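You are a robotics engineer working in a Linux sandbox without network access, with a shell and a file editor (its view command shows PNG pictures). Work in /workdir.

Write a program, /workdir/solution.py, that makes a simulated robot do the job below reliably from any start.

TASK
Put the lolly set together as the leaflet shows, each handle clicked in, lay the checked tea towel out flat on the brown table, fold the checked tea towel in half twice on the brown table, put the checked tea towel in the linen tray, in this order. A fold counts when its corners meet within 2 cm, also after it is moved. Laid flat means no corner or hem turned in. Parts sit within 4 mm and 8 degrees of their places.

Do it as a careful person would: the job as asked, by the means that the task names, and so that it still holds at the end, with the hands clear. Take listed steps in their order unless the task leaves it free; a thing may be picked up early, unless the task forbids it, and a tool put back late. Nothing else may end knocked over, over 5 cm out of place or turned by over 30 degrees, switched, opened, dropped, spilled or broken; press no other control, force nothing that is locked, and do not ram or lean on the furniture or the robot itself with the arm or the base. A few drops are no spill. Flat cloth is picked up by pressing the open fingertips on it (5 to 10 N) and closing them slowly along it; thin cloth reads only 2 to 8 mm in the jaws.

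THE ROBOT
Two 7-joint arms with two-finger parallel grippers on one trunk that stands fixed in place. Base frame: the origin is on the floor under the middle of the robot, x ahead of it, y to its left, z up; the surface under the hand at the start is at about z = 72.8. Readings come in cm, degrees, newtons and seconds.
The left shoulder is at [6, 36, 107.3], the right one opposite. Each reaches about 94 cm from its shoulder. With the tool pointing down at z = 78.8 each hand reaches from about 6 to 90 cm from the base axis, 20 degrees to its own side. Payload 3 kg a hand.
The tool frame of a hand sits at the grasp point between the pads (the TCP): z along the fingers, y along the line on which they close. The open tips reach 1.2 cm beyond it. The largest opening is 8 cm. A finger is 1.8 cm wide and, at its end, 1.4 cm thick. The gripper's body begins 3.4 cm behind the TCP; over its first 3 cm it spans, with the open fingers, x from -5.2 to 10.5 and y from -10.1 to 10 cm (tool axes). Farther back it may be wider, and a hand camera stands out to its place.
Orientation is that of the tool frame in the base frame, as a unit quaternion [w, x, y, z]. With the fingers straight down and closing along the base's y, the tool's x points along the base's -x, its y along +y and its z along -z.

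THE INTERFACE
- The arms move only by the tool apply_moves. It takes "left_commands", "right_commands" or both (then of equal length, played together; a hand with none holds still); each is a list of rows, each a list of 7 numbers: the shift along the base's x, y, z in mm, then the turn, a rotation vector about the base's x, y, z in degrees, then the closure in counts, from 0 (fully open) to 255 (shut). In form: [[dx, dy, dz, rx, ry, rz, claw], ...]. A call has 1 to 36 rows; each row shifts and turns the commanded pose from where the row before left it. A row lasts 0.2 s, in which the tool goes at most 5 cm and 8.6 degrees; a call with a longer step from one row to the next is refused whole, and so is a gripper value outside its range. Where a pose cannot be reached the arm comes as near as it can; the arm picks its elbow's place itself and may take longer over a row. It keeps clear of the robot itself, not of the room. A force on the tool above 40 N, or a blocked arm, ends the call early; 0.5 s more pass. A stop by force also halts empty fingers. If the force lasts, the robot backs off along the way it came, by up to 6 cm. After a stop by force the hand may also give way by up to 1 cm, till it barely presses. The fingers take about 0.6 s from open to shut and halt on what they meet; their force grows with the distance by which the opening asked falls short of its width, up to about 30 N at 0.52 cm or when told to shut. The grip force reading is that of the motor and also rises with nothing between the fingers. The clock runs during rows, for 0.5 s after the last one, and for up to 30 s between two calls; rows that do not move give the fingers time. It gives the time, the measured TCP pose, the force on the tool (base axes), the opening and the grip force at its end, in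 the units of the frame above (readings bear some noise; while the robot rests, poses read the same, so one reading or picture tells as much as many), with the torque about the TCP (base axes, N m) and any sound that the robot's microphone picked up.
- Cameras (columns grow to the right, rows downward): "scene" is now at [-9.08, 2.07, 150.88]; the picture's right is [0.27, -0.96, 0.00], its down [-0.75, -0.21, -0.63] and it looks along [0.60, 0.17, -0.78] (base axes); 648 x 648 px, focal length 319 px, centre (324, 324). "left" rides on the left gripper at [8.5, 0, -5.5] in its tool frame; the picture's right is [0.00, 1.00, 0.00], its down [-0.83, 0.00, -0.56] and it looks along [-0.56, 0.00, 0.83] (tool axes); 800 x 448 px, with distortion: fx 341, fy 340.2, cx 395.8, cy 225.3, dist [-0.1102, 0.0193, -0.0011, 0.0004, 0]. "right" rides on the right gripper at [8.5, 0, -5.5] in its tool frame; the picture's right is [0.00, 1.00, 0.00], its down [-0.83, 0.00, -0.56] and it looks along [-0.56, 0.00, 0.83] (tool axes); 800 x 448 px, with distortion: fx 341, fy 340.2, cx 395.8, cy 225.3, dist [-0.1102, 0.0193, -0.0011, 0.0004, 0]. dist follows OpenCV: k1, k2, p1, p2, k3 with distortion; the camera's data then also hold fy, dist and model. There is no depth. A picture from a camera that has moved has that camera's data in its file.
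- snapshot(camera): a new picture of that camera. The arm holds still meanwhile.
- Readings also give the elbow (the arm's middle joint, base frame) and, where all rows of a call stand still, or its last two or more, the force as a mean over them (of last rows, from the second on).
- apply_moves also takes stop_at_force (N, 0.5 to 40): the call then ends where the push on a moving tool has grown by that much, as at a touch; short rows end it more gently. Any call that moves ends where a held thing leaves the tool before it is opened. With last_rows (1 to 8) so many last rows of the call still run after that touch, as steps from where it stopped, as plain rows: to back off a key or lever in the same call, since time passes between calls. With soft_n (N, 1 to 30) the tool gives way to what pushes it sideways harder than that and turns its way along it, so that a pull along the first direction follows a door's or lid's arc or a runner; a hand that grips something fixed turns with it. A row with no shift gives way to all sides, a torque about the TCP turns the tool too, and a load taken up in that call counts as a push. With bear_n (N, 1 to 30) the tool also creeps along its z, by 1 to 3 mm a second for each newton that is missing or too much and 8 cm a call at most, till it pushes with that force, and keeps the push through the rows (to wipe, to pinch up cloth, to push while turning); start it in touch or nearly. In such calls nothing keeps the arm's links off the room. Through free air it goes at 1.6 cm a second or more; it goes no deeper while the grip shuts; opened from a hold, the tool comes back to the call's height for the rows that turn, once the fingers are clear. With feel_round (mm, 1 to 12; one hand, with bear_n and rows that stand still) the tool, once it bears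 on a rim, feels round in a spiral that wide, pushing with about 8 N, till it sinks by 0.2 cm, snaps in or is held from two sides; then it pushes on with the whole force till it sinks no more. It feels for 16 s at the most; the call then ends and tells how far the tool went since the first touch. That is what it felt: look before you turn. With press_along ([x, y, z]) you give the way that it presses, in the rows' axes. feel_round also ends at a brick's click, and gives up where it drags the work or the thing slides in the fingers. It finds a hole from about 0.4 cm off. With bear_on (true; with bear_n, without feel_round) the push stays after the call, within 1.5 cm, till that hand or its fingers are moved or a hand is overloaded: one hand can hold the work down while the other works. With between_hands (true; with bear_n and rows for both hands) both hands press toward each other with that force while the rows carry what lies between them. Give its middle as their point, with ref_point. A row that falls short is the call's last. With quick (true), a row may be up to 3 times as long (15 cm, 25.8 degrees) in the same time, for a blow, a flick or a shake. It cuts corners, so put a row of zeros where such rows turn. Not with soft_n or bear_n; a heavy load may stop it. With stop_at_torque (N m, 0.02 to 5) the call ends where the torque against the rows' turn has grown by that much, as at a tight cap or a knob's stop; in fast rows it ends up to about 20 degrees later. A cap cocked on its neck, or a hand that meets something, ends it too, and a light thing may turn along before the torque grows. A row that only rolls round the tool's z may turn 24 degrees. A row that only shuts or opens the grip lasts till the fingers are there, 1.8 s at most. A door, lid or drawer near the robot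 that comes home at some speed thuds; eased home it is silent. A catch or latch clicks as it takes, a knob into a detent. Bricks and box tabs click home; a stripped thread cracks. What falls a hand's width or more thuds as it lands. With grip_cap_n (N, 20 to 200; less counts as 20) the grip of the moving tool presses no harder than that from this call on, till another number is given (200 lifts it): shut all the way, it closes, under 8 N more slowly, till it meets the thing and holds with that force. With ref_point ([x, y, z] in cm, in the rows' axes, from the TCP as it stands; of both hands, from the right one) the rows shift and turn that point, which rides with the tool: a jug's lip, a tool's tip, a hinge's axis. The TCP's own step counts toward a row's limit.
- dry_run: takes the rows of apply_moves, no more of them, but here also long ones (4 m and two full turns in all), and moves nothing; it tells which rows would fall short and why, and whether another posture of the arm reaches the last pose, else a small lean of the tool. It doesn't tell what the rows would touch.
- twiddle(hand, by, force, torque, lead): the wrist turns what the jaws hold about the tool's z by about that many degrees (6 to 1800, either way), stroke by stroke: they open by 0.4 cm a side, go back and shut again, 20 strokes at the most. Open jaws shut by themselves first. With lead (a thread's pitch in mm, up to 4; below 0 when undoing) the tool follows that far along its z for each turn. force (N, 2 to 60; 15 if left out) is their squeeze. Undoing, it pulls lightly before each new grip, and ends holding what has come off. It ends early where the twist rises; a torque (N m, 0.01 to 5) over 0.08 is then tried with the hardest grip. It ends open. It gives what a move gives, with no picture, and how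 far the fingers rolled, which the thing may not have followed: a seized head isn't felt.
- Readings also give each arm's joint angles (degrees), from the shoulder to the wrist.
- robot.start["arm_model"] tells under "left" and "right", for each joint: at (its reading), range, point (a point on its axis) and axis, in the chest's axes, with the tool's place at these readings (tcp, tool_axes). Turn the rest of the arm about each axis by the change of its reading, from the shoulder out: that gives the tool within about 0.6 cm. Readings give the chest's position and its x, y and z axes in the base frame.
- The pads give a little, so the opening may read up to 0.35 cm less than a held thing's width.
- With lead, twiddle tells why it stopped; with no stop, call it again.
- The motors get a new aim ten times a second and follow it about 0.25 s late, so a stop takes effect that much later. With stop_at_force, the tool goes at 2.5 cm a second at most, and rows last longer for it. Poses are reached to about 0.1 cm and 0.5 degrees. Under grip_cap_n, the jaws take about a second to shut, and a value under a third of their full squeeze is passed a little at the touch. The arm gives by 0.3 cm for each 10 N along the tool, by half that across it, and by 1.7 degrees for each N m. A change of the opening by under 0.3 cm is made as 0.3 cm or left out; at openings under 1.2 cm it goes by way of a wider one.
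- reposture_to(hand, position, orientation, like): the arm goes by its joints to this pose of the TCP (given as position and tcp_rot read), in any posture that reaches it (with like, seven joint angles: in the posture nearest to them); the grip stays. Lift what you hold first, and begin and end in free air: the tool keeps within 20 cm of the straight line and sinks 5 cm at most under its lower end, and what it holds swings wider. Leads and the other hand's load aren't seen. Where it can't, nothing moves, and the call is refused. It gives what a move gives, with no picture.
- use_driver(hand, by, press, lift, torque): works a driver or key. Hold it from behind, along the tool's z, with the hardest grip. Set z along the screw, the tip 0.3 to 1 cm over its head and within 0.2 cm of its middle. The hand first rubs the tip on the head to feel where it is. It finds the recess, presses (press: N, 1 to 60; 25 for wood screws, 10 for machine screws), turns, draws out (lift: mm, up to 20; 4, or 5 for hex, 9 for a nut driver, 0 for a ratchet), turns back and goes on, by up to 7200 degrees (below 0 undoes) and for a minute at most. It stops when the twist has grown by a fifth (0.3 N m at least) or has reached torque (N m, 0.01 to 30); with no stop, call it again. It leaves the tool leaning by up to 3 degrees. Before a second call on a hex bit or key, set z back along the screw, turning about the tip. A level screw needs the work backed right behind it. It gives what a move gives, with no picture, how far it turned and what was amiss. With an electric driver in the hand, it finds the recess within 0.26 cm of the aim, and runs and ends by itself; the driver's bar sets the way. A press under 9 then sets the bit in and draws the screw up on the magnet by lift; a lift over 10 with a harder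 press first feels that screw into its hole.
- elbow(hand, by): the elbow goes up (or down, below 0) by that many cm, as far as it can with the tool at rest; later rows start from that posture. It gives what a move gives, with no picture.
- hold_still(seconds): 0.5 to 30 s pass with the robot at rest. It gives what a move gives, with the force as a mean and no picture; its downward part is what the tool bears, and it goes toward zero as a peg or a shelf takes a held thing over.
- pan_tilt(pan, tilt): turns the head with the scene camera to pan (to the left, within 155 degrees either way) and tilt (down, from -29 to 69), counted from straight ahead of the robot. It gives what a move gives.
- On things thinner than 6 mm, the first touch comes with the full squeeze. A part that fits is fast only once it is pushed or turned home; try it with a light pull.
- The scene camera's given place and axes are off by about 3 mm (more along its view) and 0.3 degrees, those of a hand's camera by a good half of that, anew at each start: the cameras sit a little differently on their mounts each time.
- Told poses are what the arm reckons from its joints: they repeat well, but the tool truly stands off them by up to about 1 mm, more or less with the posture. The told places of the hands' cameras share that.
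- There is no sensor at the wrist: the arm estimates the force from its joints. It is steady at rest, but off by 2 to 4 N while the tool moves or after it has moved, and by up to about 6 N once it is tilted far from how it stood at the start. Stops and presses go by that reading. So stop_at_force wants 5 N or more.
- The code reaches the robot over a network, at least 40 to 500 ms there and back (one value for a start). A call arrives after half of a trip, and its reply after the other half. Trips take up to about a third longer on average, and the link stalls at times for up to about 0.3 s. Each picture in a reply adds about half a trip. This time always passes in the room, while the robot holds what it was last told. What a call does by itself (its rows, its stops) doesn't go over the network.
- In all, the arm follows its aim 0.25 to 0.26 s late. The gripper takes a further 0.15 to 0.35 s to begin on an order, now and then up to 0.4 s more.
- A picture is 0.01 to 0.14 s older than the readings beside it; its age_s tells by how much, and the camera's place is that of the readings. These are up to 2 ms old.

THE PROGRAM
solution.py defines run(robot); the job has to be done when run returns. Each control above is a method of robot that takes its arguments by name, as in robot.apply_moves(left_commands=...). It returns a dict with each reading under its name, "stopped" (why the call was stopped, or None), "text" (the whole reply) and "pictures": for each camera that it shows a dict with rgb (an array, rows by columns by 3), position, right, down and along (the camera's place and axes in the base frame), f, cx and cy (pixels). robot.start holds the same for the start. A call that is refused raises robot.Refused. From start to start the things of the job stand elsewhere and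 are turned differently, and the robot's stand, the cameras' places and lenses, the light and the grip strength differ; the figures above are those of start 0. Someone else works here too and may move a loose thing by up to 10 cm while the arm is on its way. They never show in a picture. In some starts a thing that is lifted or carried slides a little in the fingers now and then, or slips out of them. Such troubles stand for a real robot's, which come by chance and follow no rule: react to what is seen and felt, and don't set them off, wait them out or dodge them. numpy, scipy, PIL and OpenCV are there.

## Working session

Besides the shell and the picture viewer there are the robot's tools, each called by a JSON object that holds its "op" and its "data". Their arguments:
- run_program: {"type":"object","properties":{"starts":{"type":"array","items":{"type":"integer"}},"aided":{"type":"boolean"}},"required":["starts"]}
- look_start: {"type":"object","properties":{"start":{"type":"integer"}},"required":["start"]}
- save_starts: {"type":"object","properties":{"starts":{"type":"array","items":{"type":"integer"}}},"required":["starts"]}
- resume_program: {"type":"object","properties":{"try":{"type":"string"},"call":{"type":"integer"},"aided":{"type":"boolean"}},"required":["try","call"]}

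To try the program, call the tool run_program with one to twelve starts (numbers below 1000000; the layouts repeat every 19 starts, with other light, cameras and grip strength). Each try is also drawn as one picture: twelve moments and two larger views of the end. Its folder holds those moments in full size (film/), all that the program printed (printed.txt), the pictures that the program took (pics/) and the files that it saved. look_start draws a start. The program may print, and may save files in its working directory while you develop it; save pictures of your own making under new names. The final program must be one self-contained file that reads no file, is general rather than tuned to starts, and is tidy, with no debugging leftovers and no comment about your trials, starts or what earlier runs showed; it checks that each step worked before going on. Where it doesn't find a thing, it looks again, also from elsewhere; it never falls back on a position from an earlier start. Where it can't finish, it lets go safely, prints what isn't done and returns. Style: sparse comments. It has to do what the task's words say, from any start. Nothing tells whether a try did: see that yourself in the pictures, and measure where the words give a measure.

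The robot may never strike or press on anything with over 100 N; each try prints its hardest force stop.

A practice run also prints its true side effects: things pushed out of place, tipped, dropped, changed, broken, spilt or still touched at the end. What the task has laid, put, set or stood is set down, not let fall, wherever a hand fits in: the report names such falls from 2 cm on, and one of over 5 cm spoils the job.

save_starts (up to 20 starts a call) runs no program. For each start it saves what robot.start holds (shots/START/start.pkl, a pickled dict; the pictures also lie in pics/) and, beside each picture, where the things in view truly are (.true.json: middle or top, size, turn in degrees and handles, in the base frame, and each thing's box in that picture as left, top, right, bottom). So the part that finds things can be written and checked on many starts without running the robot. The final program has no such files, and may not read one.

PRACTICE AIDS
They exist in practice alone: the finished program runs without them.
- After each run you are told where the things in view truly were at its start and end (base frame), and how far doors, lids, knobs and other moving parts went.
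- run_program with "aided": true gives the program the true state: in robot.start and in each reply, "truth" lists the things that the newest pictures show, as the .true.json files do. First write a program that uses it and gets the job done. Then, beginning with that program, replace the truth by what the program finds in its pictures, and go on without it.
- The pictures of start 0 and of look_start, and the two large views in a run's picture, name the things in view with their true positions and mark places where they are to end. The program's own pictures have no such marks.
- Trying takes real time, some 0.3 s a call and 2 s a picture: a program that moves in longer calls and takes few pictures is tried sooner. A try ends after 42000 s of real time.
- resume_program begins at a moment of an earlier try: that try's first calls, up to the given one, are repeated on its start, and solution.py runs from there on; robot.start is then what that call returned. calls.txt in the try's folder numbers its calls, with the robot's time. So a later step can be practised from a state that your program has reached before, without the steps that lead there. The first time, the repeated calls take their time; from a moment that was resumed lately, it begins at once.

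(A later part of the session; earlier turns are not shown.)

{"op": "run_program", "data": {"starts": [5], "aided": true}}

```text
start 5: the program ran to its end; ended at 34 s after 28 calls; force stops 0; side effects: none; picture: runs/003_start5/film.png
truly, at the start (base frame, cm): lolly stand middle [60.4, -19.5, 74.7], turned 81.0 degrees; filling funnel middle [35.9, -26.0, 75.3], turned -92.0 degrees; lolly mould middle [47.7, -21.2, 76.2], turned -92.0 degrees; lolly mould middle [43.5, -29.9, 76.2], turned -131.0 degrees; lolly mould middle [38.1, -48.9, 76.2], turned -92.0 degrees; lolly handle middle [42.8, -33.3, 74.2], turned -168.0 degrees; lolly handle middle [67.0, -39.0, 74.2], turned 25.0 degrees; lolly handle middle [59.2, -55.9, 74.2], turned 117.0 degrees; checked tea towel middle [52.1, 3.1, 74.8], its own corners [[42.5, 1.3, 72.7], [48.6, -10.2, 73.3], [64.3, 8.8, 72.7], [51.7, 16.6, 72.9]], 25% lying open; brown table top [66.9, -2.7, 72.6], turned -101.0 degrees; tray top [69.3, 44.1, 73.2], turned -117.0 degrees; drying block middle [56.3, -39.9, 74.1], turned -101.0 degrees; linen tray middle [69.3, 44.1, 74.4], turned -117.0 degrees; lolly set leaflet middle [83.8, -39.8, 85.9], turned -99.0 degrees
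truly, at the end (base frame, cm): lolly stand middle [60.4, -19.5, 74.7], turned 81.0 degrees; filling funnel middle [35.9, -26.0, 75.3], turned -92.0 degrees; lolly mould middle [47.7, -21.2, 76.2], turned -92.0 degrees; lolly mould middle [43.5, -29.9, 76.2], turned -131.0 degrees; lolly mould middle [38.1, -48.9, 76.2], turned -92.0 degrees; lolly handle middle [42.8, -33.3, 74.2], turned -168.0 degrees; lolly handle middle [67.0, -39.0, 74.2], turned 25.0 degrees; lolly handle middle [59.2, -55.9, 74.2], turned 117.0 degrees; checked tea towel middle [52.1, 3.1, 74.8], its own corners [[42.5, 1.3, 72.7], [48.6, -10.2, 73.3], [64.3, 8.8, 72.7], [51.7, 16.6, 72.9]], 25% lying open; brown table top [66.9, -2.7, 72.6], turned -101.0 degrees; tray top [69.3, 44.1, 73.2], turned -117.0 degrees; drying block middle [56.3, -39.9, 74.1], turned -101.0 degrees; lolly set leaflet middle [83.8, -39.8, 85.9], turned -99.0 degrees
 [64.3, 8.8, 72.7], [51.7, 16.6, 72.9]], 'lies_open': 0.25}, {'name': 'brown table', 'top': [66.9, -2.7, 72.6], 'size': [128.0, 70.0], 'yaw': -101.0}, {'name': 'tray', 'top': [69.3, 44.1, 73.2], 'size': [21.8, 29.8], 'yaw': -117.0}, {'name': 'lolly set leaflet', 'centre': [83.8, -39.8, 85.9], 'size': [42.0, 19.3, 26.5], 'yaw': -99.0, 'tilt': 0, 'foot_top_z': [72.6, 99.2]}, {'name': 'drying block', 'centre': [56.3, -39.9, 74.1], 'size': [16.4, 5.2, 3.0], 'yaw': -101.0, 'tilt': 0, 'foot_top_z': [72.6, 75.6]}, {'name': 'linen tray', 'centre': [69.3, 44.1, 74.4], 'size': [23.0, 31.0, 3.5], 'yaw': -117.0, 'tilt': 0, 'foot_top_z': [72.6, 76.1]}]}
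rows 8 real 1.29 clock 3.7 err [0.0004794  0.05079108 0.00536368] None []
snap 0.59 None ['stopped', 'text', 'taken', 'truth', 'pictures']
rows 5 real 1.05 clock 5.7 err [-0.02324148 -0.04237306 -0.11      ] None []
snap 0.71 None ['stopped', 'text', 'taken', 'truth', 'pictures']
rows 12 real 1.74 clock 8.8 err [-0.0457881  -0.0038621   0.09347521] None []
snap 0.75 None ['stopped', 'text', 'taken', 'truth', 'pictures']
rows 7 real 1.18 clock 10.9 err [-0.04464416 -0.09943256  0.02595752] None []
snap 0.69 None ['stopped', 'text', 'taken', 'truth', 'pictures']
rows 7 real 1.43 clock 13.3 err [0.05174676 0.06762408 0.01703475] None []
snap 0.76 None ['stopped', 'text', 'taken', 'truth', 'pictures']
rows 11 real 1.65 clock 16.2 err [ 0.01074649 -0.02       -0.07404248] None []
snap 0.66 None ['stopped', 'text', 'taken', 'truth', 'pictures']
rows 6 real 1.65 clock 19.2 err [ 1.34369825 -0.03        0.2244527 ] None []
snap 0.6 None ['stopped', 'text', 'taken', 'truth', 'pictures']
rows 12 real 1.76 clock 22.3 err [ 0.01        0.00630175 -0.0355473 ] None []
snap 0.88 None ['stopped', 'text', 'taken', 'truth', 'pictures']
rows 6 real 1.07 clock 24.2 err [ 0.01480133 -0.02717302  0.05792639] None []
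snap 0.6 None ['stopped', 'text', 'taken', 'truth', 'pictures']
rows 6 real 1.15 clock 26.3 err [ 0.01791859  0.0267839  -0.06464263] None []
snap 0.58 None ['stopped', 'text', 'taken', 'truth', 'pictures']
rows 13 real 1.83 clock 29.6 err [-0.00282698 -0.02519867 -0.06207361] None []
snap 0.7 None ['stopped', 'text', 'taken', 'truth', 'pictures']
rows 7 real 1.27 clock 31.8 err [ 0.03424069 -0.03        0.07037946] None []
snap 0.61 None ['stopped', 'text', 'taken', 'truth', 'pictures']
rows 5 real 1.31 clock 34.2 err [ 0.03266952  0.07       -0.01463001] None []
snap 0.64 None ['stopped', 'text', 'taken', 'truth', 'pictures']
```

```bash
cd /workdir; ls runs/003_start5 runs/003_start5/pics | head -70; cut -c1-1500 runs/003_start5/printed.txt | head -50; head -5 runs/003_start5/calls.txt | cut -c1-300
cat > dev/mont.py <<'EOF'
import sys,cv2,numpy as np,os
def mont(files,cols,scale,out='/workdir/dev/a.png'):
    ims=[]
    for f in files:
        im=cv2.imread(f); im=cv2.resize(im,None,fx=scale,fy=scale,interpolation=cv2.INTER_AREA)
        cv2.putText(im,os.path.basename(f)[:-4],(5,16),0,0.5,(0,255,255),1); ims.append(im)
    h=max(i.shape[0] for i in ims); w=max(i.shape[1] for i in ims)
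    rows=-(-len(ims)//cols); M=np.zeros((rows*h,cols*w,3),'u1')
    for k,i in enumerate(ims): M[k//cols*h:k//cols*h+i.shape[0],k%cols*w:k%cols*w+i.shape[1]]=i
    cv2.imwrite(out,M)
if __name__=='__main__': mont(sys.argv[3:],int(sys.argv[1]),float(sys.argv[2]))
EOF
python3 dev/mont.py 2 1 $(ls runs/003_start5/pics/*.png | grep -v 000_ | head -6); cp dev/a.png dev/b.png;  python3 dev/mont.py 2 1 $(ls runs/003_start5/pics/*.png | grep -v 000_ | tail -8)
```

```text
runs/003_start5:
calls.txt
film
film.png
pics
printed.txt
solution.py

runs/003_start5/pics:
000_left.json
000_left.png
000_right.json
000_right.png
000_scene.json
000_scene.png
002_right.json
002_right.png
004_right.json
004_right.png
007_right.json
007_right.png
009_right.json
009_right.png
012_right.json
012_right.png
014_right.json
014_right.png
017_right.json
017_right.png
019_right.json
019_right.png
022_right.json
022_right.png
024_right.json
024_right.png
026_right.json
026_right.png
029_right.json
029_right.png
031_right.json
031_right.png
033_left.json
033_left.png
/workdir/runs/003_start5 ['Refused', 'start']
[{'name': 'lolly stand', 'centre': [60.4, -19.5, 74.7], 'size': [16.4, 10.4, 4.2], 'yaw': 81.0, 'tilt': 0, 'foot_top_z': [72.6, 76.8]}, {'name': 'filling funnel', 'centre': [35.9, -26.0, 75.3], 'size': [4.4, 4.4, 5.4], 'yaw': -92.0, 'tilt': 180, 'foot_top_z': [72.6, 78.0]}, {'name': 'lolly mould', 'centre': [47.7, -21.2, 76.2], 'size': [2.7, 4.7, 7.2], 'yaw': -92.0, 'tilt': 180, 'foot_top_z': [72.6, 79.8]}, {'name': 'lolly mould', 'centre': [43.5, -29.9, 76.2], 'size': [2.7, 4.7, 7.2], 'yaw': -131.0, 'tilt': 180, 'foot_top_z': [72.6, 79.8]}, {'name': 'lolly mould', 'centre': [38.1, -48.9, 76.2], 'size': [2.7, 4.7, 7.2], 'yaw': -92.0, 'tilt': 180, 'foot_top_z': [72.6, 79.8]}, {'name': 'lolly handle',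 'centre': [42.8, -33.3, 74.2], 'size': [2.7, 4.7, 8.6], 'yaw': -168.0, 'tilt': 106, 'foot_top_z': [71.8, 76.7]}, {'name': 'lolly handle', 'centre': [67.0, -39.0, 74.2], 'size': [2.7, 4.7, 8.6], 'yaw': 25.0, 'tilt': 106, 'foot_top_z': [71.8, 76.7]}, {'name': 'lolly handle', 'centre': [59.2, -55.9, 74.2], 'size': [2.7, 4.7, 8.6], 'yaw': 117.0, 'tilt': 106, 'foot_top_z': [71.8, 76.7]}, {'name': 'checked tea towel', 'centre': [52.1, 3.1, 74.8], 'corners': [[69.1, 7.6, 73.3], [56.6, 18.6, 72.8], [39.4, -0.3, 74.5], [48.6, -10.2, 73.3]], 'top_z': 80.0, 'own_corners': [[42.5, 1.3, 72.7], [48.6, -10.2, 73.3], [64.3, 8.8, 72.7], [51.7, 16.6, 72.9]], 'lies_open': 0.25}, {'name': 'brown table', 'top': [66.9, -2.7, 72.6], 'size': [128.0, 70.0], 'yaw': -101.0}, {'name': 'tray', 'top': [69.3, 4
rows 4 real 0.85 clock 1.4 err [ 0.01211877 -0.00079239  0.09649898] None []
snap 0.59 None ['stopped', 'text', 'taken', 'truth', 'pictures']
clock: 1.4
left_position: [62.08, 21.4, 101.68]
left_tcp_rot: [0.0, -0.001, 1.0, 0.0]
left_wrist_force: [-0.1, 0.1, 0.3]
left_wrist_torque: [-0.11, 0.01, 0.0]
left_gripper_width: 7.99
left_finger_force: 0.1
left_joint angles: [9.7, 8.6, 5.0, 115.9, -0.9, 55.5, 15.4]
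left_elbow: [18.51, 33.11, 137.31]
right_position: [65.18, -36.81, 99.14]
right_tcp_rot: [0.212, 0.078, 0.974, -0.018]
right_wrist_force: [-0.5, -1.1, -0.9]
right_wrist_torque: [0.06, 0.08, 0.04]
right_gripper_width: 7.99
right_finger_force: 0.1
right_joint angles: [-2.2, 5.6, 0.9, 133.3, -11.6, 17.1, 18.2]
right_elbow: [17.29, -36.28, 137.89]
right joints allow a turn about the tool's z of: [100.0, -230.0]
chest position: [-0.02, 0.0, 107.3]
chest axes: [[1.0, 0.0001, 0.0003], [-0.0001, 1.0, -0.0001], [-0.0003, 0.0001, 1.0]]
head pan, tilt: [-0.4, 48.9]
taken
{'stopped': None, 'clock': 1.4, 'left_position': [62.08, 21.4, 101.68], 'left_tcp_rot': [0.0, -0.001, 1.0, 0.0], 'left_wrist_force': [-0.1, 0.1, 0.3], 'left_wrist_torque': [-0.11, 0.01, 0.0], 'left_gripper_width': 7.99, 'left_finger_force': 0.1, 'left_joint angles': [9.7, 8.6, 5.0, 115.9, -0.9, 55.5, 15.4], 'left_elbow': [18.51, 33.11, 137.31], 'right_position': [65.18, -36.81, 99.14], 'right_tcp_rot': [0.212, 0.078, 0.974, -0.018], 'right_wrist_force': [-0.5, -1.1, -0.9], 'right_wrist_torque': [0.06, 0.08, 0.04], 'right_gripper_width': 7.99, 'right_finger_force': 0.1, 'right_joint angles': [-2.2, 5.6, 0.9, 133.3, -11.6, 17.1, 18.2], 'right_elbow': [17.29, -36.28, 137.89], "right joints allow a turn about the tool's z of": [100.0, -230.0], 'chest position': [-0.02, 0.0, 107.3], 'chest axes': [[1.0, 0.0001, 0.0003], [-0.0001, 1.0, -0.0001], [-0.0003, 0.0001, 1.0]], 'head pan, tilt': [-0.4, 48.9], 'truth': [{'name': 'lolly stand', 'centre': [60.4, -19.5, 74.7], 'size': [16.4, 10.4, 4.2], 'yaw': 81.0, 'tilt': 0, 'foot_top_z': [72.6, 76.8]}, {'name': 'filling funnel', 'centre': [35.9, -26.0, 75.3], 'size': [4.4, 4.4, 5.4], 'yaw': -92.0, 'tilt': 180, 'foot_top_z': [72.6, 78.0]}, {'name': 'lolly mould', 'centre': [47.7,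 -21.2, 76.2], 'size': [2.7, 4.7, 7.2], 'yaw': -92.0, 'tilt': 180, 'foot_top_z': [72.6, 79.8]}, {'name': 'lolly mould', 'centre': [43.5, -29.9, 76.2], 'size': [2.7, 4.7, 7.2], 'yaw': -131.0, 'tilt': 180, 'foot_top_z': [72.6, 79.8]}, {'name': 'lolly mould', 'centre': 
rows 8 real 1.29 clock 3.7 err [0.0004794  0.05079108 0.00536368] None []
snap 0.59 None ['stopped', 'text', 'taken', 'truth', 'pictures']
rows 5 real 1.05 clock 5.7 err [-0.02324148 -0.04237306 -0.11      ] None []
snap 0.71 None ['stopped', 'text', 'taken', 'truth', 'pictures']
rows 12 real 1.74 clock 8.8 err [-0.0457881  -0.0038621   0.09347521] None []
snap 0.75 None ['stopped', 'text', 'taken', 'truth', 'pictures']
rows 7 real 1.18 clock 10.9 err [-0.04464416 -0.09943256  0.02595752] None []
snap 0.69 None ['stopped', 'text', 'taken', 'truth', 'pictures']
rows 7 real 1.43 clock 13.3 err [0.05174676 0.06762408 0.01703475] None []
snap 0.76 None ['stopped', 'text', 'taken', 'truth', 'pictures']
rows 11 real 1.65 clock 16.2 err [ 0.01074649 -0.02       -0.07404248] None []
snap 0.66 None ['stopped', 'text', 'taken', 'truth', 'pictures']
rows 6 real 1.65 clock 19.2 err [ 1.34369825 -0.03        0.2244527 ] None []
snap 0.6 None ['stopped', 'text', 'taken', 'truth', 'pictures']
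rows 12 real 1.76 clock 22.3 err [ 0.01        0.00630175 -0.0355473 ] None []
snap 0.88 None ['stopped', 'text', 'taken', 'truth', 'pictures']
rows 6 real 1.07 clock 24.2 err [ 0.01480133 -0.02717302  0.05792639] None []
snap 0.6 None ['stopped', 'text', 'taken', 'truth', 'pictures']
rows 6 real 1.15 clock 26.3 err [ 0.01791859  0.0267839  -0.06464263] None []
snap 0.58 None ['stopped', 'text', 'taken', 'truth', 'pictures']
rows 13 real 1.83 clock 29.6 err [-0.00282698 -0.02519867 -0.06207361] None []
snap 0.7 None ['stopped', 'text', 'taken', 'truth', 'pictures']
rows 7 real 1.27 clock 31.8 err [ 0.03424069 -0.03        0.07037946] None []
1 1.4 s apply_moves
2 1.5 s snapshot
3 3.7 s apply_moves
4 3.8 s snapshot
5 5.7 s apply_moves
```

View /workdir/dev/b.png

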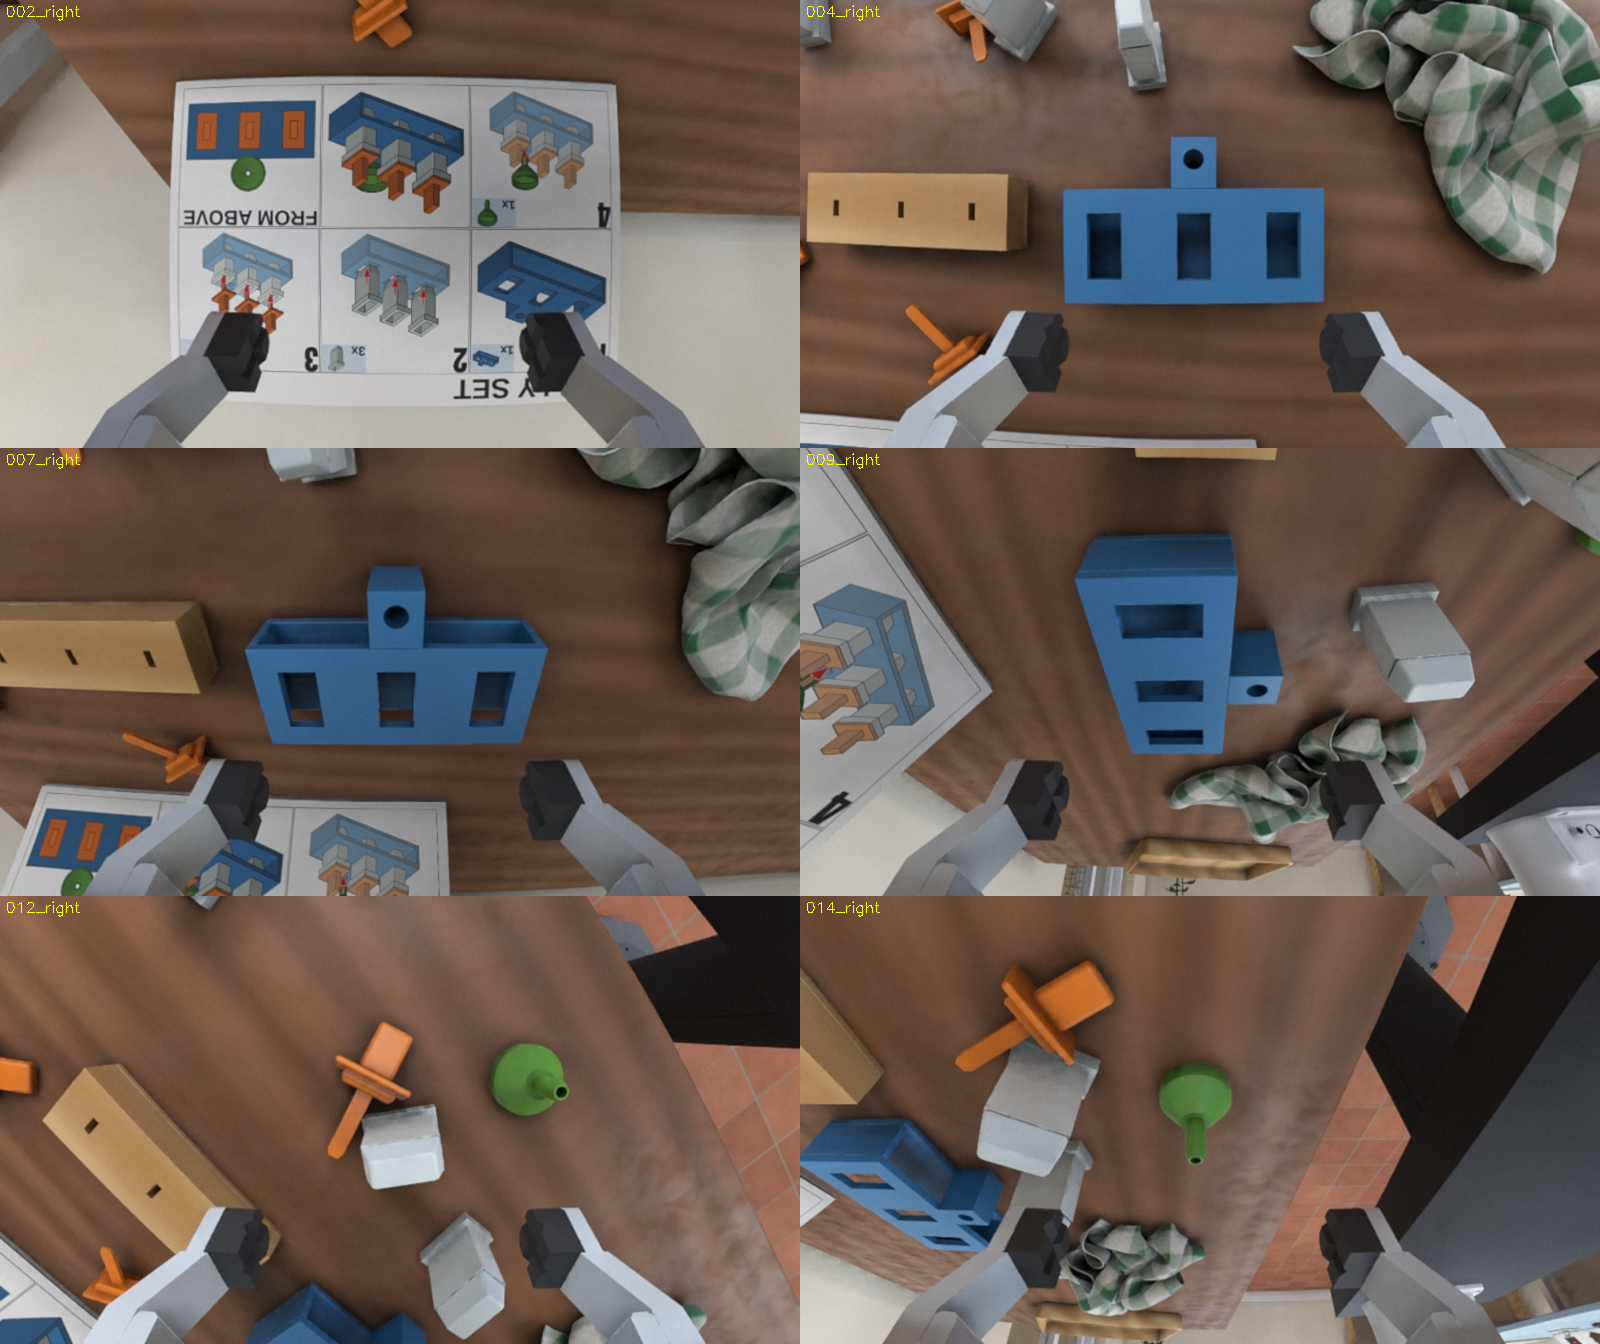

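View /workdir/dev/a.png

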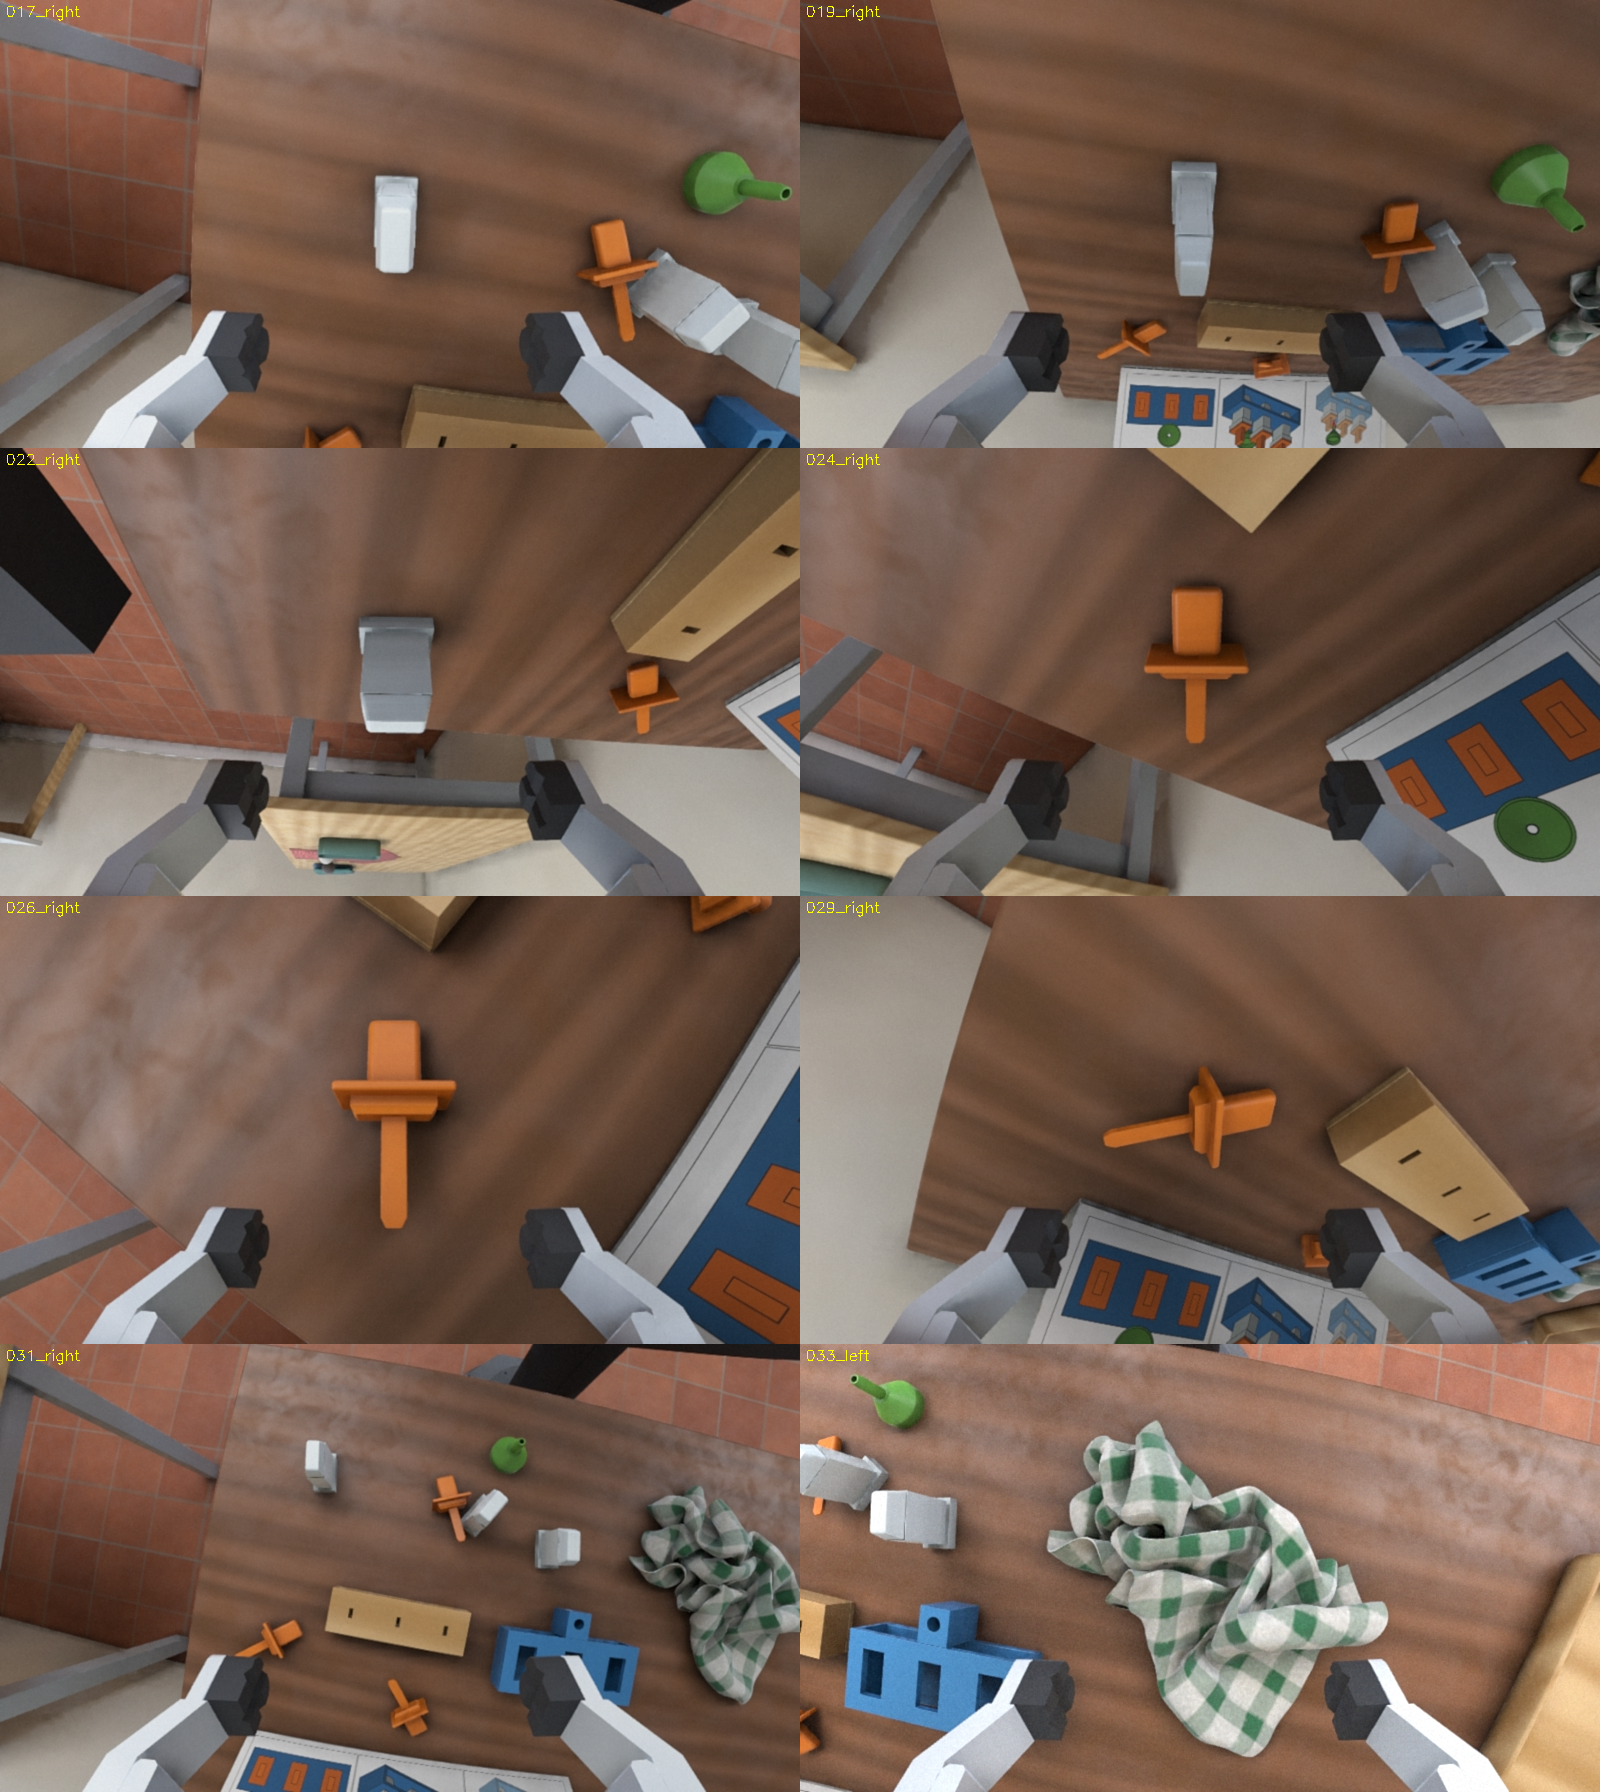

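```bash
cd /workdir && python3 -c "
import cv2,numpy as np
P='runs/003_start5/pics/'
def crop(f,x,y,w,h,s):
    return cv2.resize(cv2.imread(P+f)[y:y+h,x:x+w],None,fx=s,fy=s,interpolation=cv2.INTER_CUBIC)
a=crop('002_right.png',170,70,460,340,2)[::-1,::-1]
b=np.hstack([crop('022_right.png',335,160,120,136,4),crop('019_right.png',335,160,120,136,4),crop('014_right.png',335,150,120,136,4)])
c=crop('009_right.png',545,125,130,170,4)
cv2.imwrite('dev/a.png',np.vstack([np.hstack([a,c]),b]))
"
```

```text
(no output)
```

View /workdir/dev/a.png

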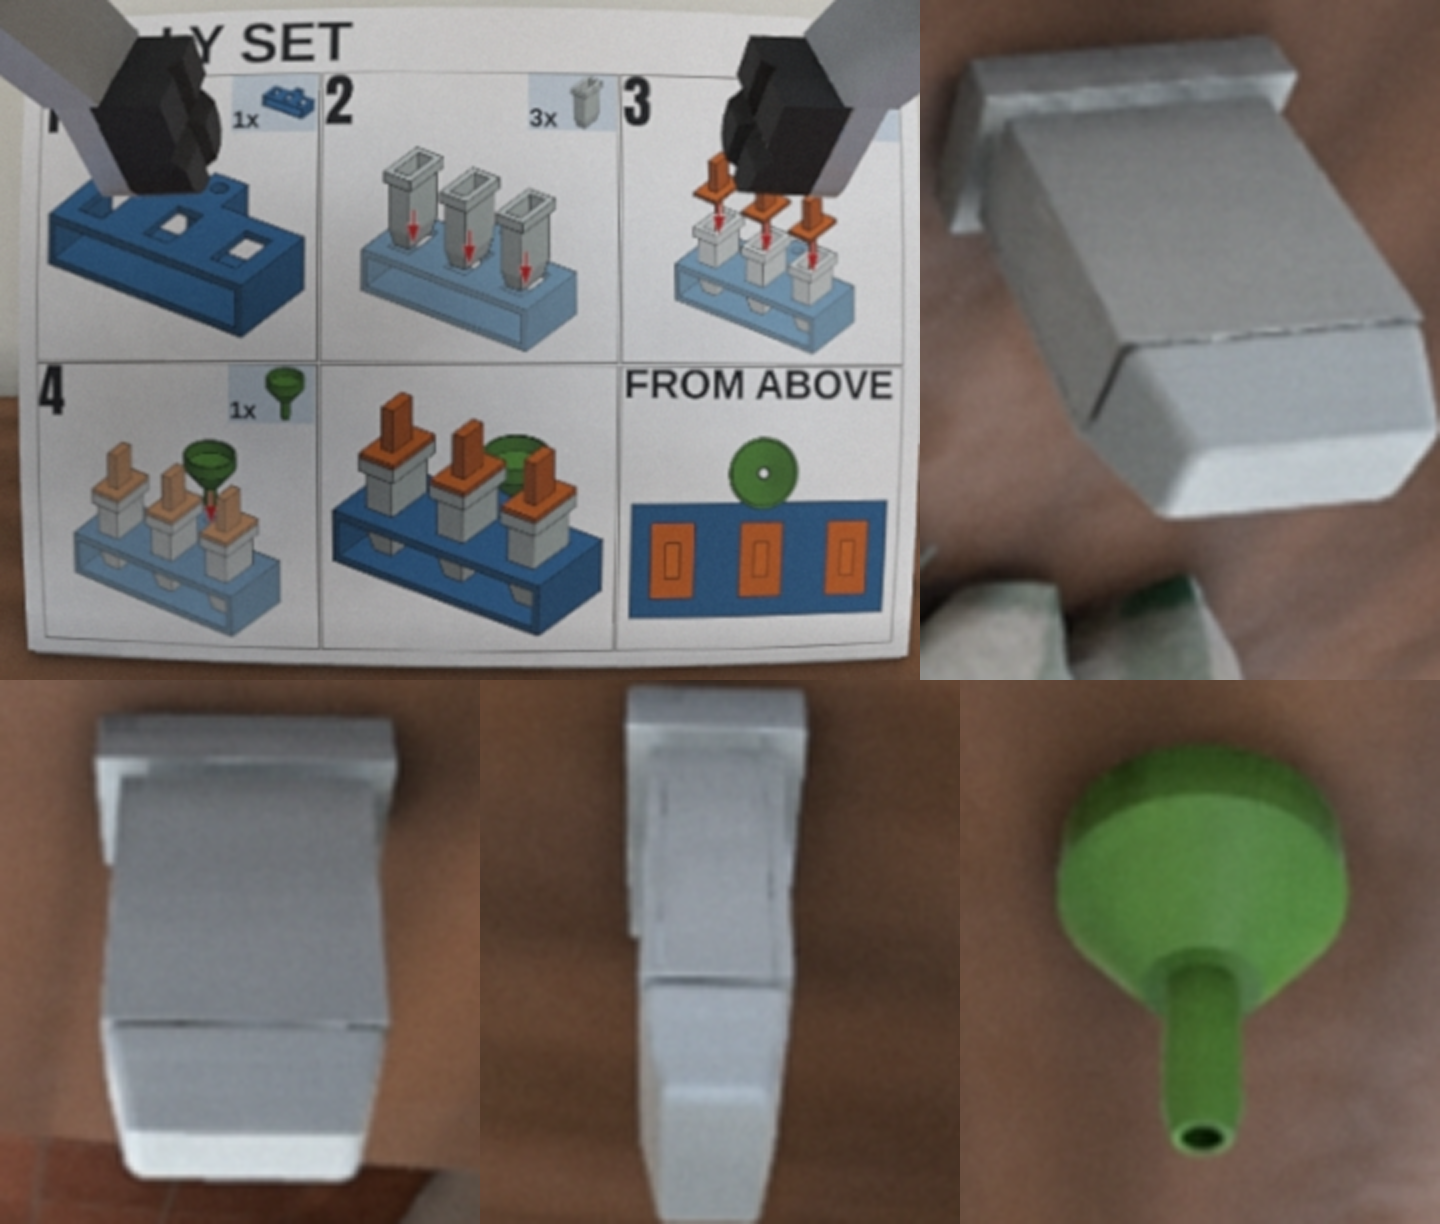

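View /workdir/runs/003_start5/film.png

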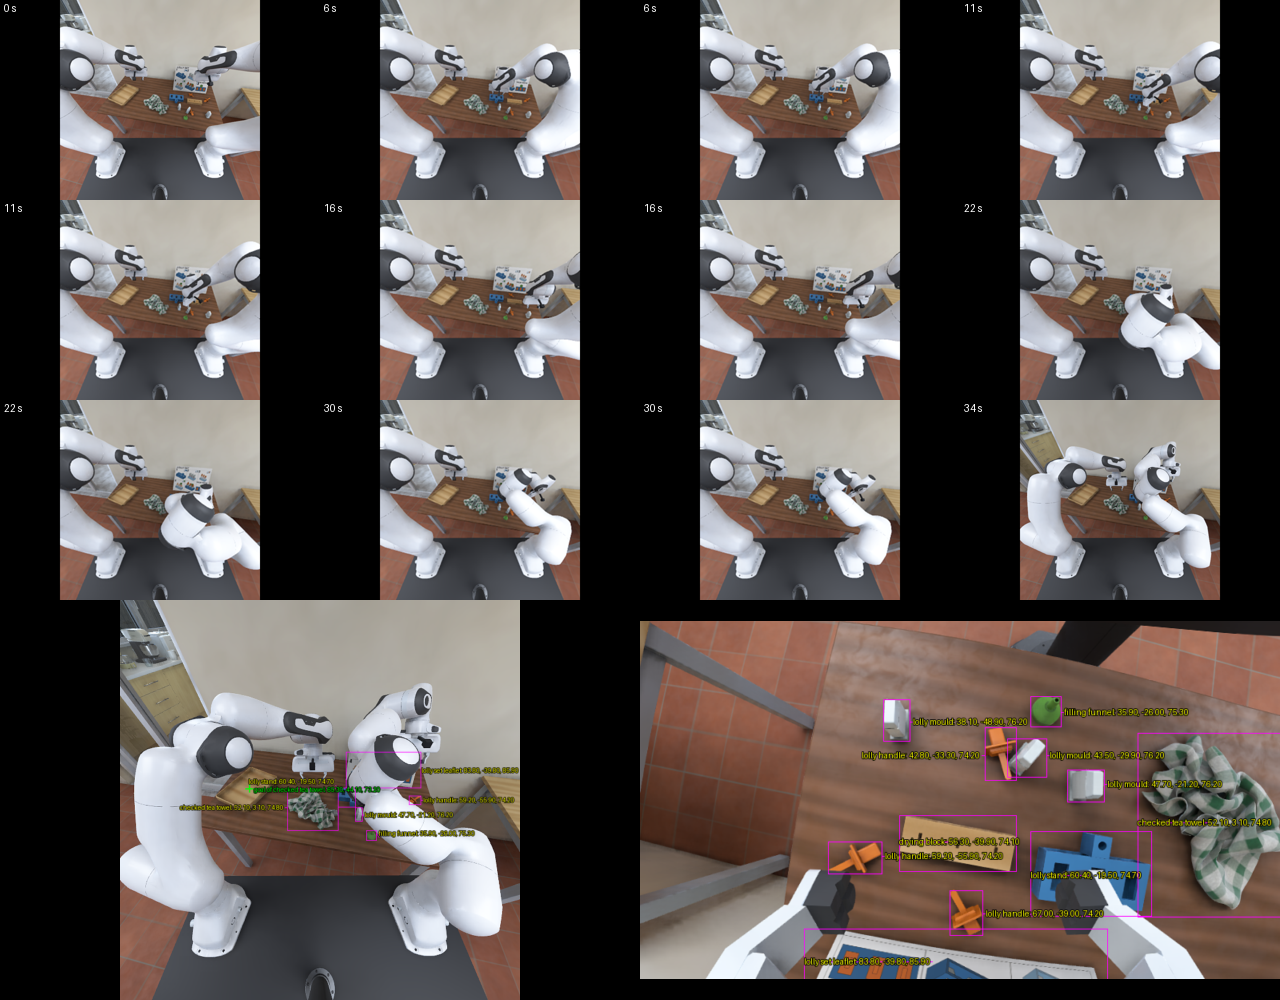

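```bash
cd /workdir && python3 -c "
import cv2, numpy as np, pickle
from scipy.spatial.transform import Rotation as Rot
np.set_printoptions(precision=3,suppress=True,linewidth=200)
ims=[]
for s in range(0,19,2):
  d=pickle.load(open(f'shots/{s}/start.pkl','rb'))
  for h in ['left','right']:
    c=d['pictures'][h]; q=d[h+'_tcp_rot']; R=Rot.from_quat([*q[1:],q[0]]).as_matrix()
    g=cv2.GaussianBlur(c['rgb'].astype('f4').max(2),(0,0),0.7)
    def edge(v):
        dv=np.abs(np.diff(v)); k=dv.argmax(); a,b,cc=dv[k-1:k+2]; return k+.5+.5*(a-cc)/(a-2*b+cc)
    print(s,h,R.T@(c['position']-d[h+'_position']),R.T@c['along'],R.T@c['right'], np.array([300+edge(g[300:320,230:250].mean(1)),300+edge(g[300:320,535:555].mean(1)),262+edge(g[340:348,262:278].mean(0)),510+edge(g[340:348,510:526].mean(0))]))
"
```

```text
0 left [ 8.57  0.02 -5.63] [-0.562  0.001  0.827] [-0.     1.    -0.001] [311.987 312.8   268.165 518.588]
0 right [ 8.55 -0.04 -5.54] [-0.562  0.002  0.827] [ 0.     1.    -0.002] [309.661 309.705 264.518 516.761]
2 left [ 8.56  0.04 -5.64] [-0.561  0.001  0.828] [ 0.     1.    -0.001] [314.587 315.054 272.64  520.196]
2 right [ 8.53 -0.03 -5.56] [-0.561  0.001  0.828] [ 0.001  1.    -0.001] [311.048 311.847 267.72  511.926]
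4 left [ 8.55  0.02 -5.64] [-0.561  0.     0.828] [ 0.  1. -0.] [312.54  312.766 272.87  519.425]
4 right [ 8.51 -0.04 -5.54] [-0.561 -0.001  0.828] [-0.001  1.     0.   ] [311.856 311.531 275.595 511.417]Traceback (most recent call last):
  File "<string>", line 13, in <module>
    print(s,h,R.T@(c['position']-d[h+'_position']),R.T@c['along'],R.T@c['right'], np.array([300+edge(g[300:320,230:250].mean(1)),300+edge(g[300:320,535:555].mean(1)),262+edge(g[340:348,262:278].mean(0)),510+edge(g[340:348,510:526].mean(0))]))
                                                                                                                                     ~~~~^^^^^^^^^^^^^^^^^^^^^^^^^^^^
  File "<string>", line 12, in edge
    dv=np.abs(np.diff(v)); k=dv.argmax(); a,b,cc=dv[k-1:k+2]; return k+.5+.5*(a-cc)/(a-2*b+cc)
                                          ^^^^^^
ValueError: not enough values to unpack (expected 3, got 2)
```

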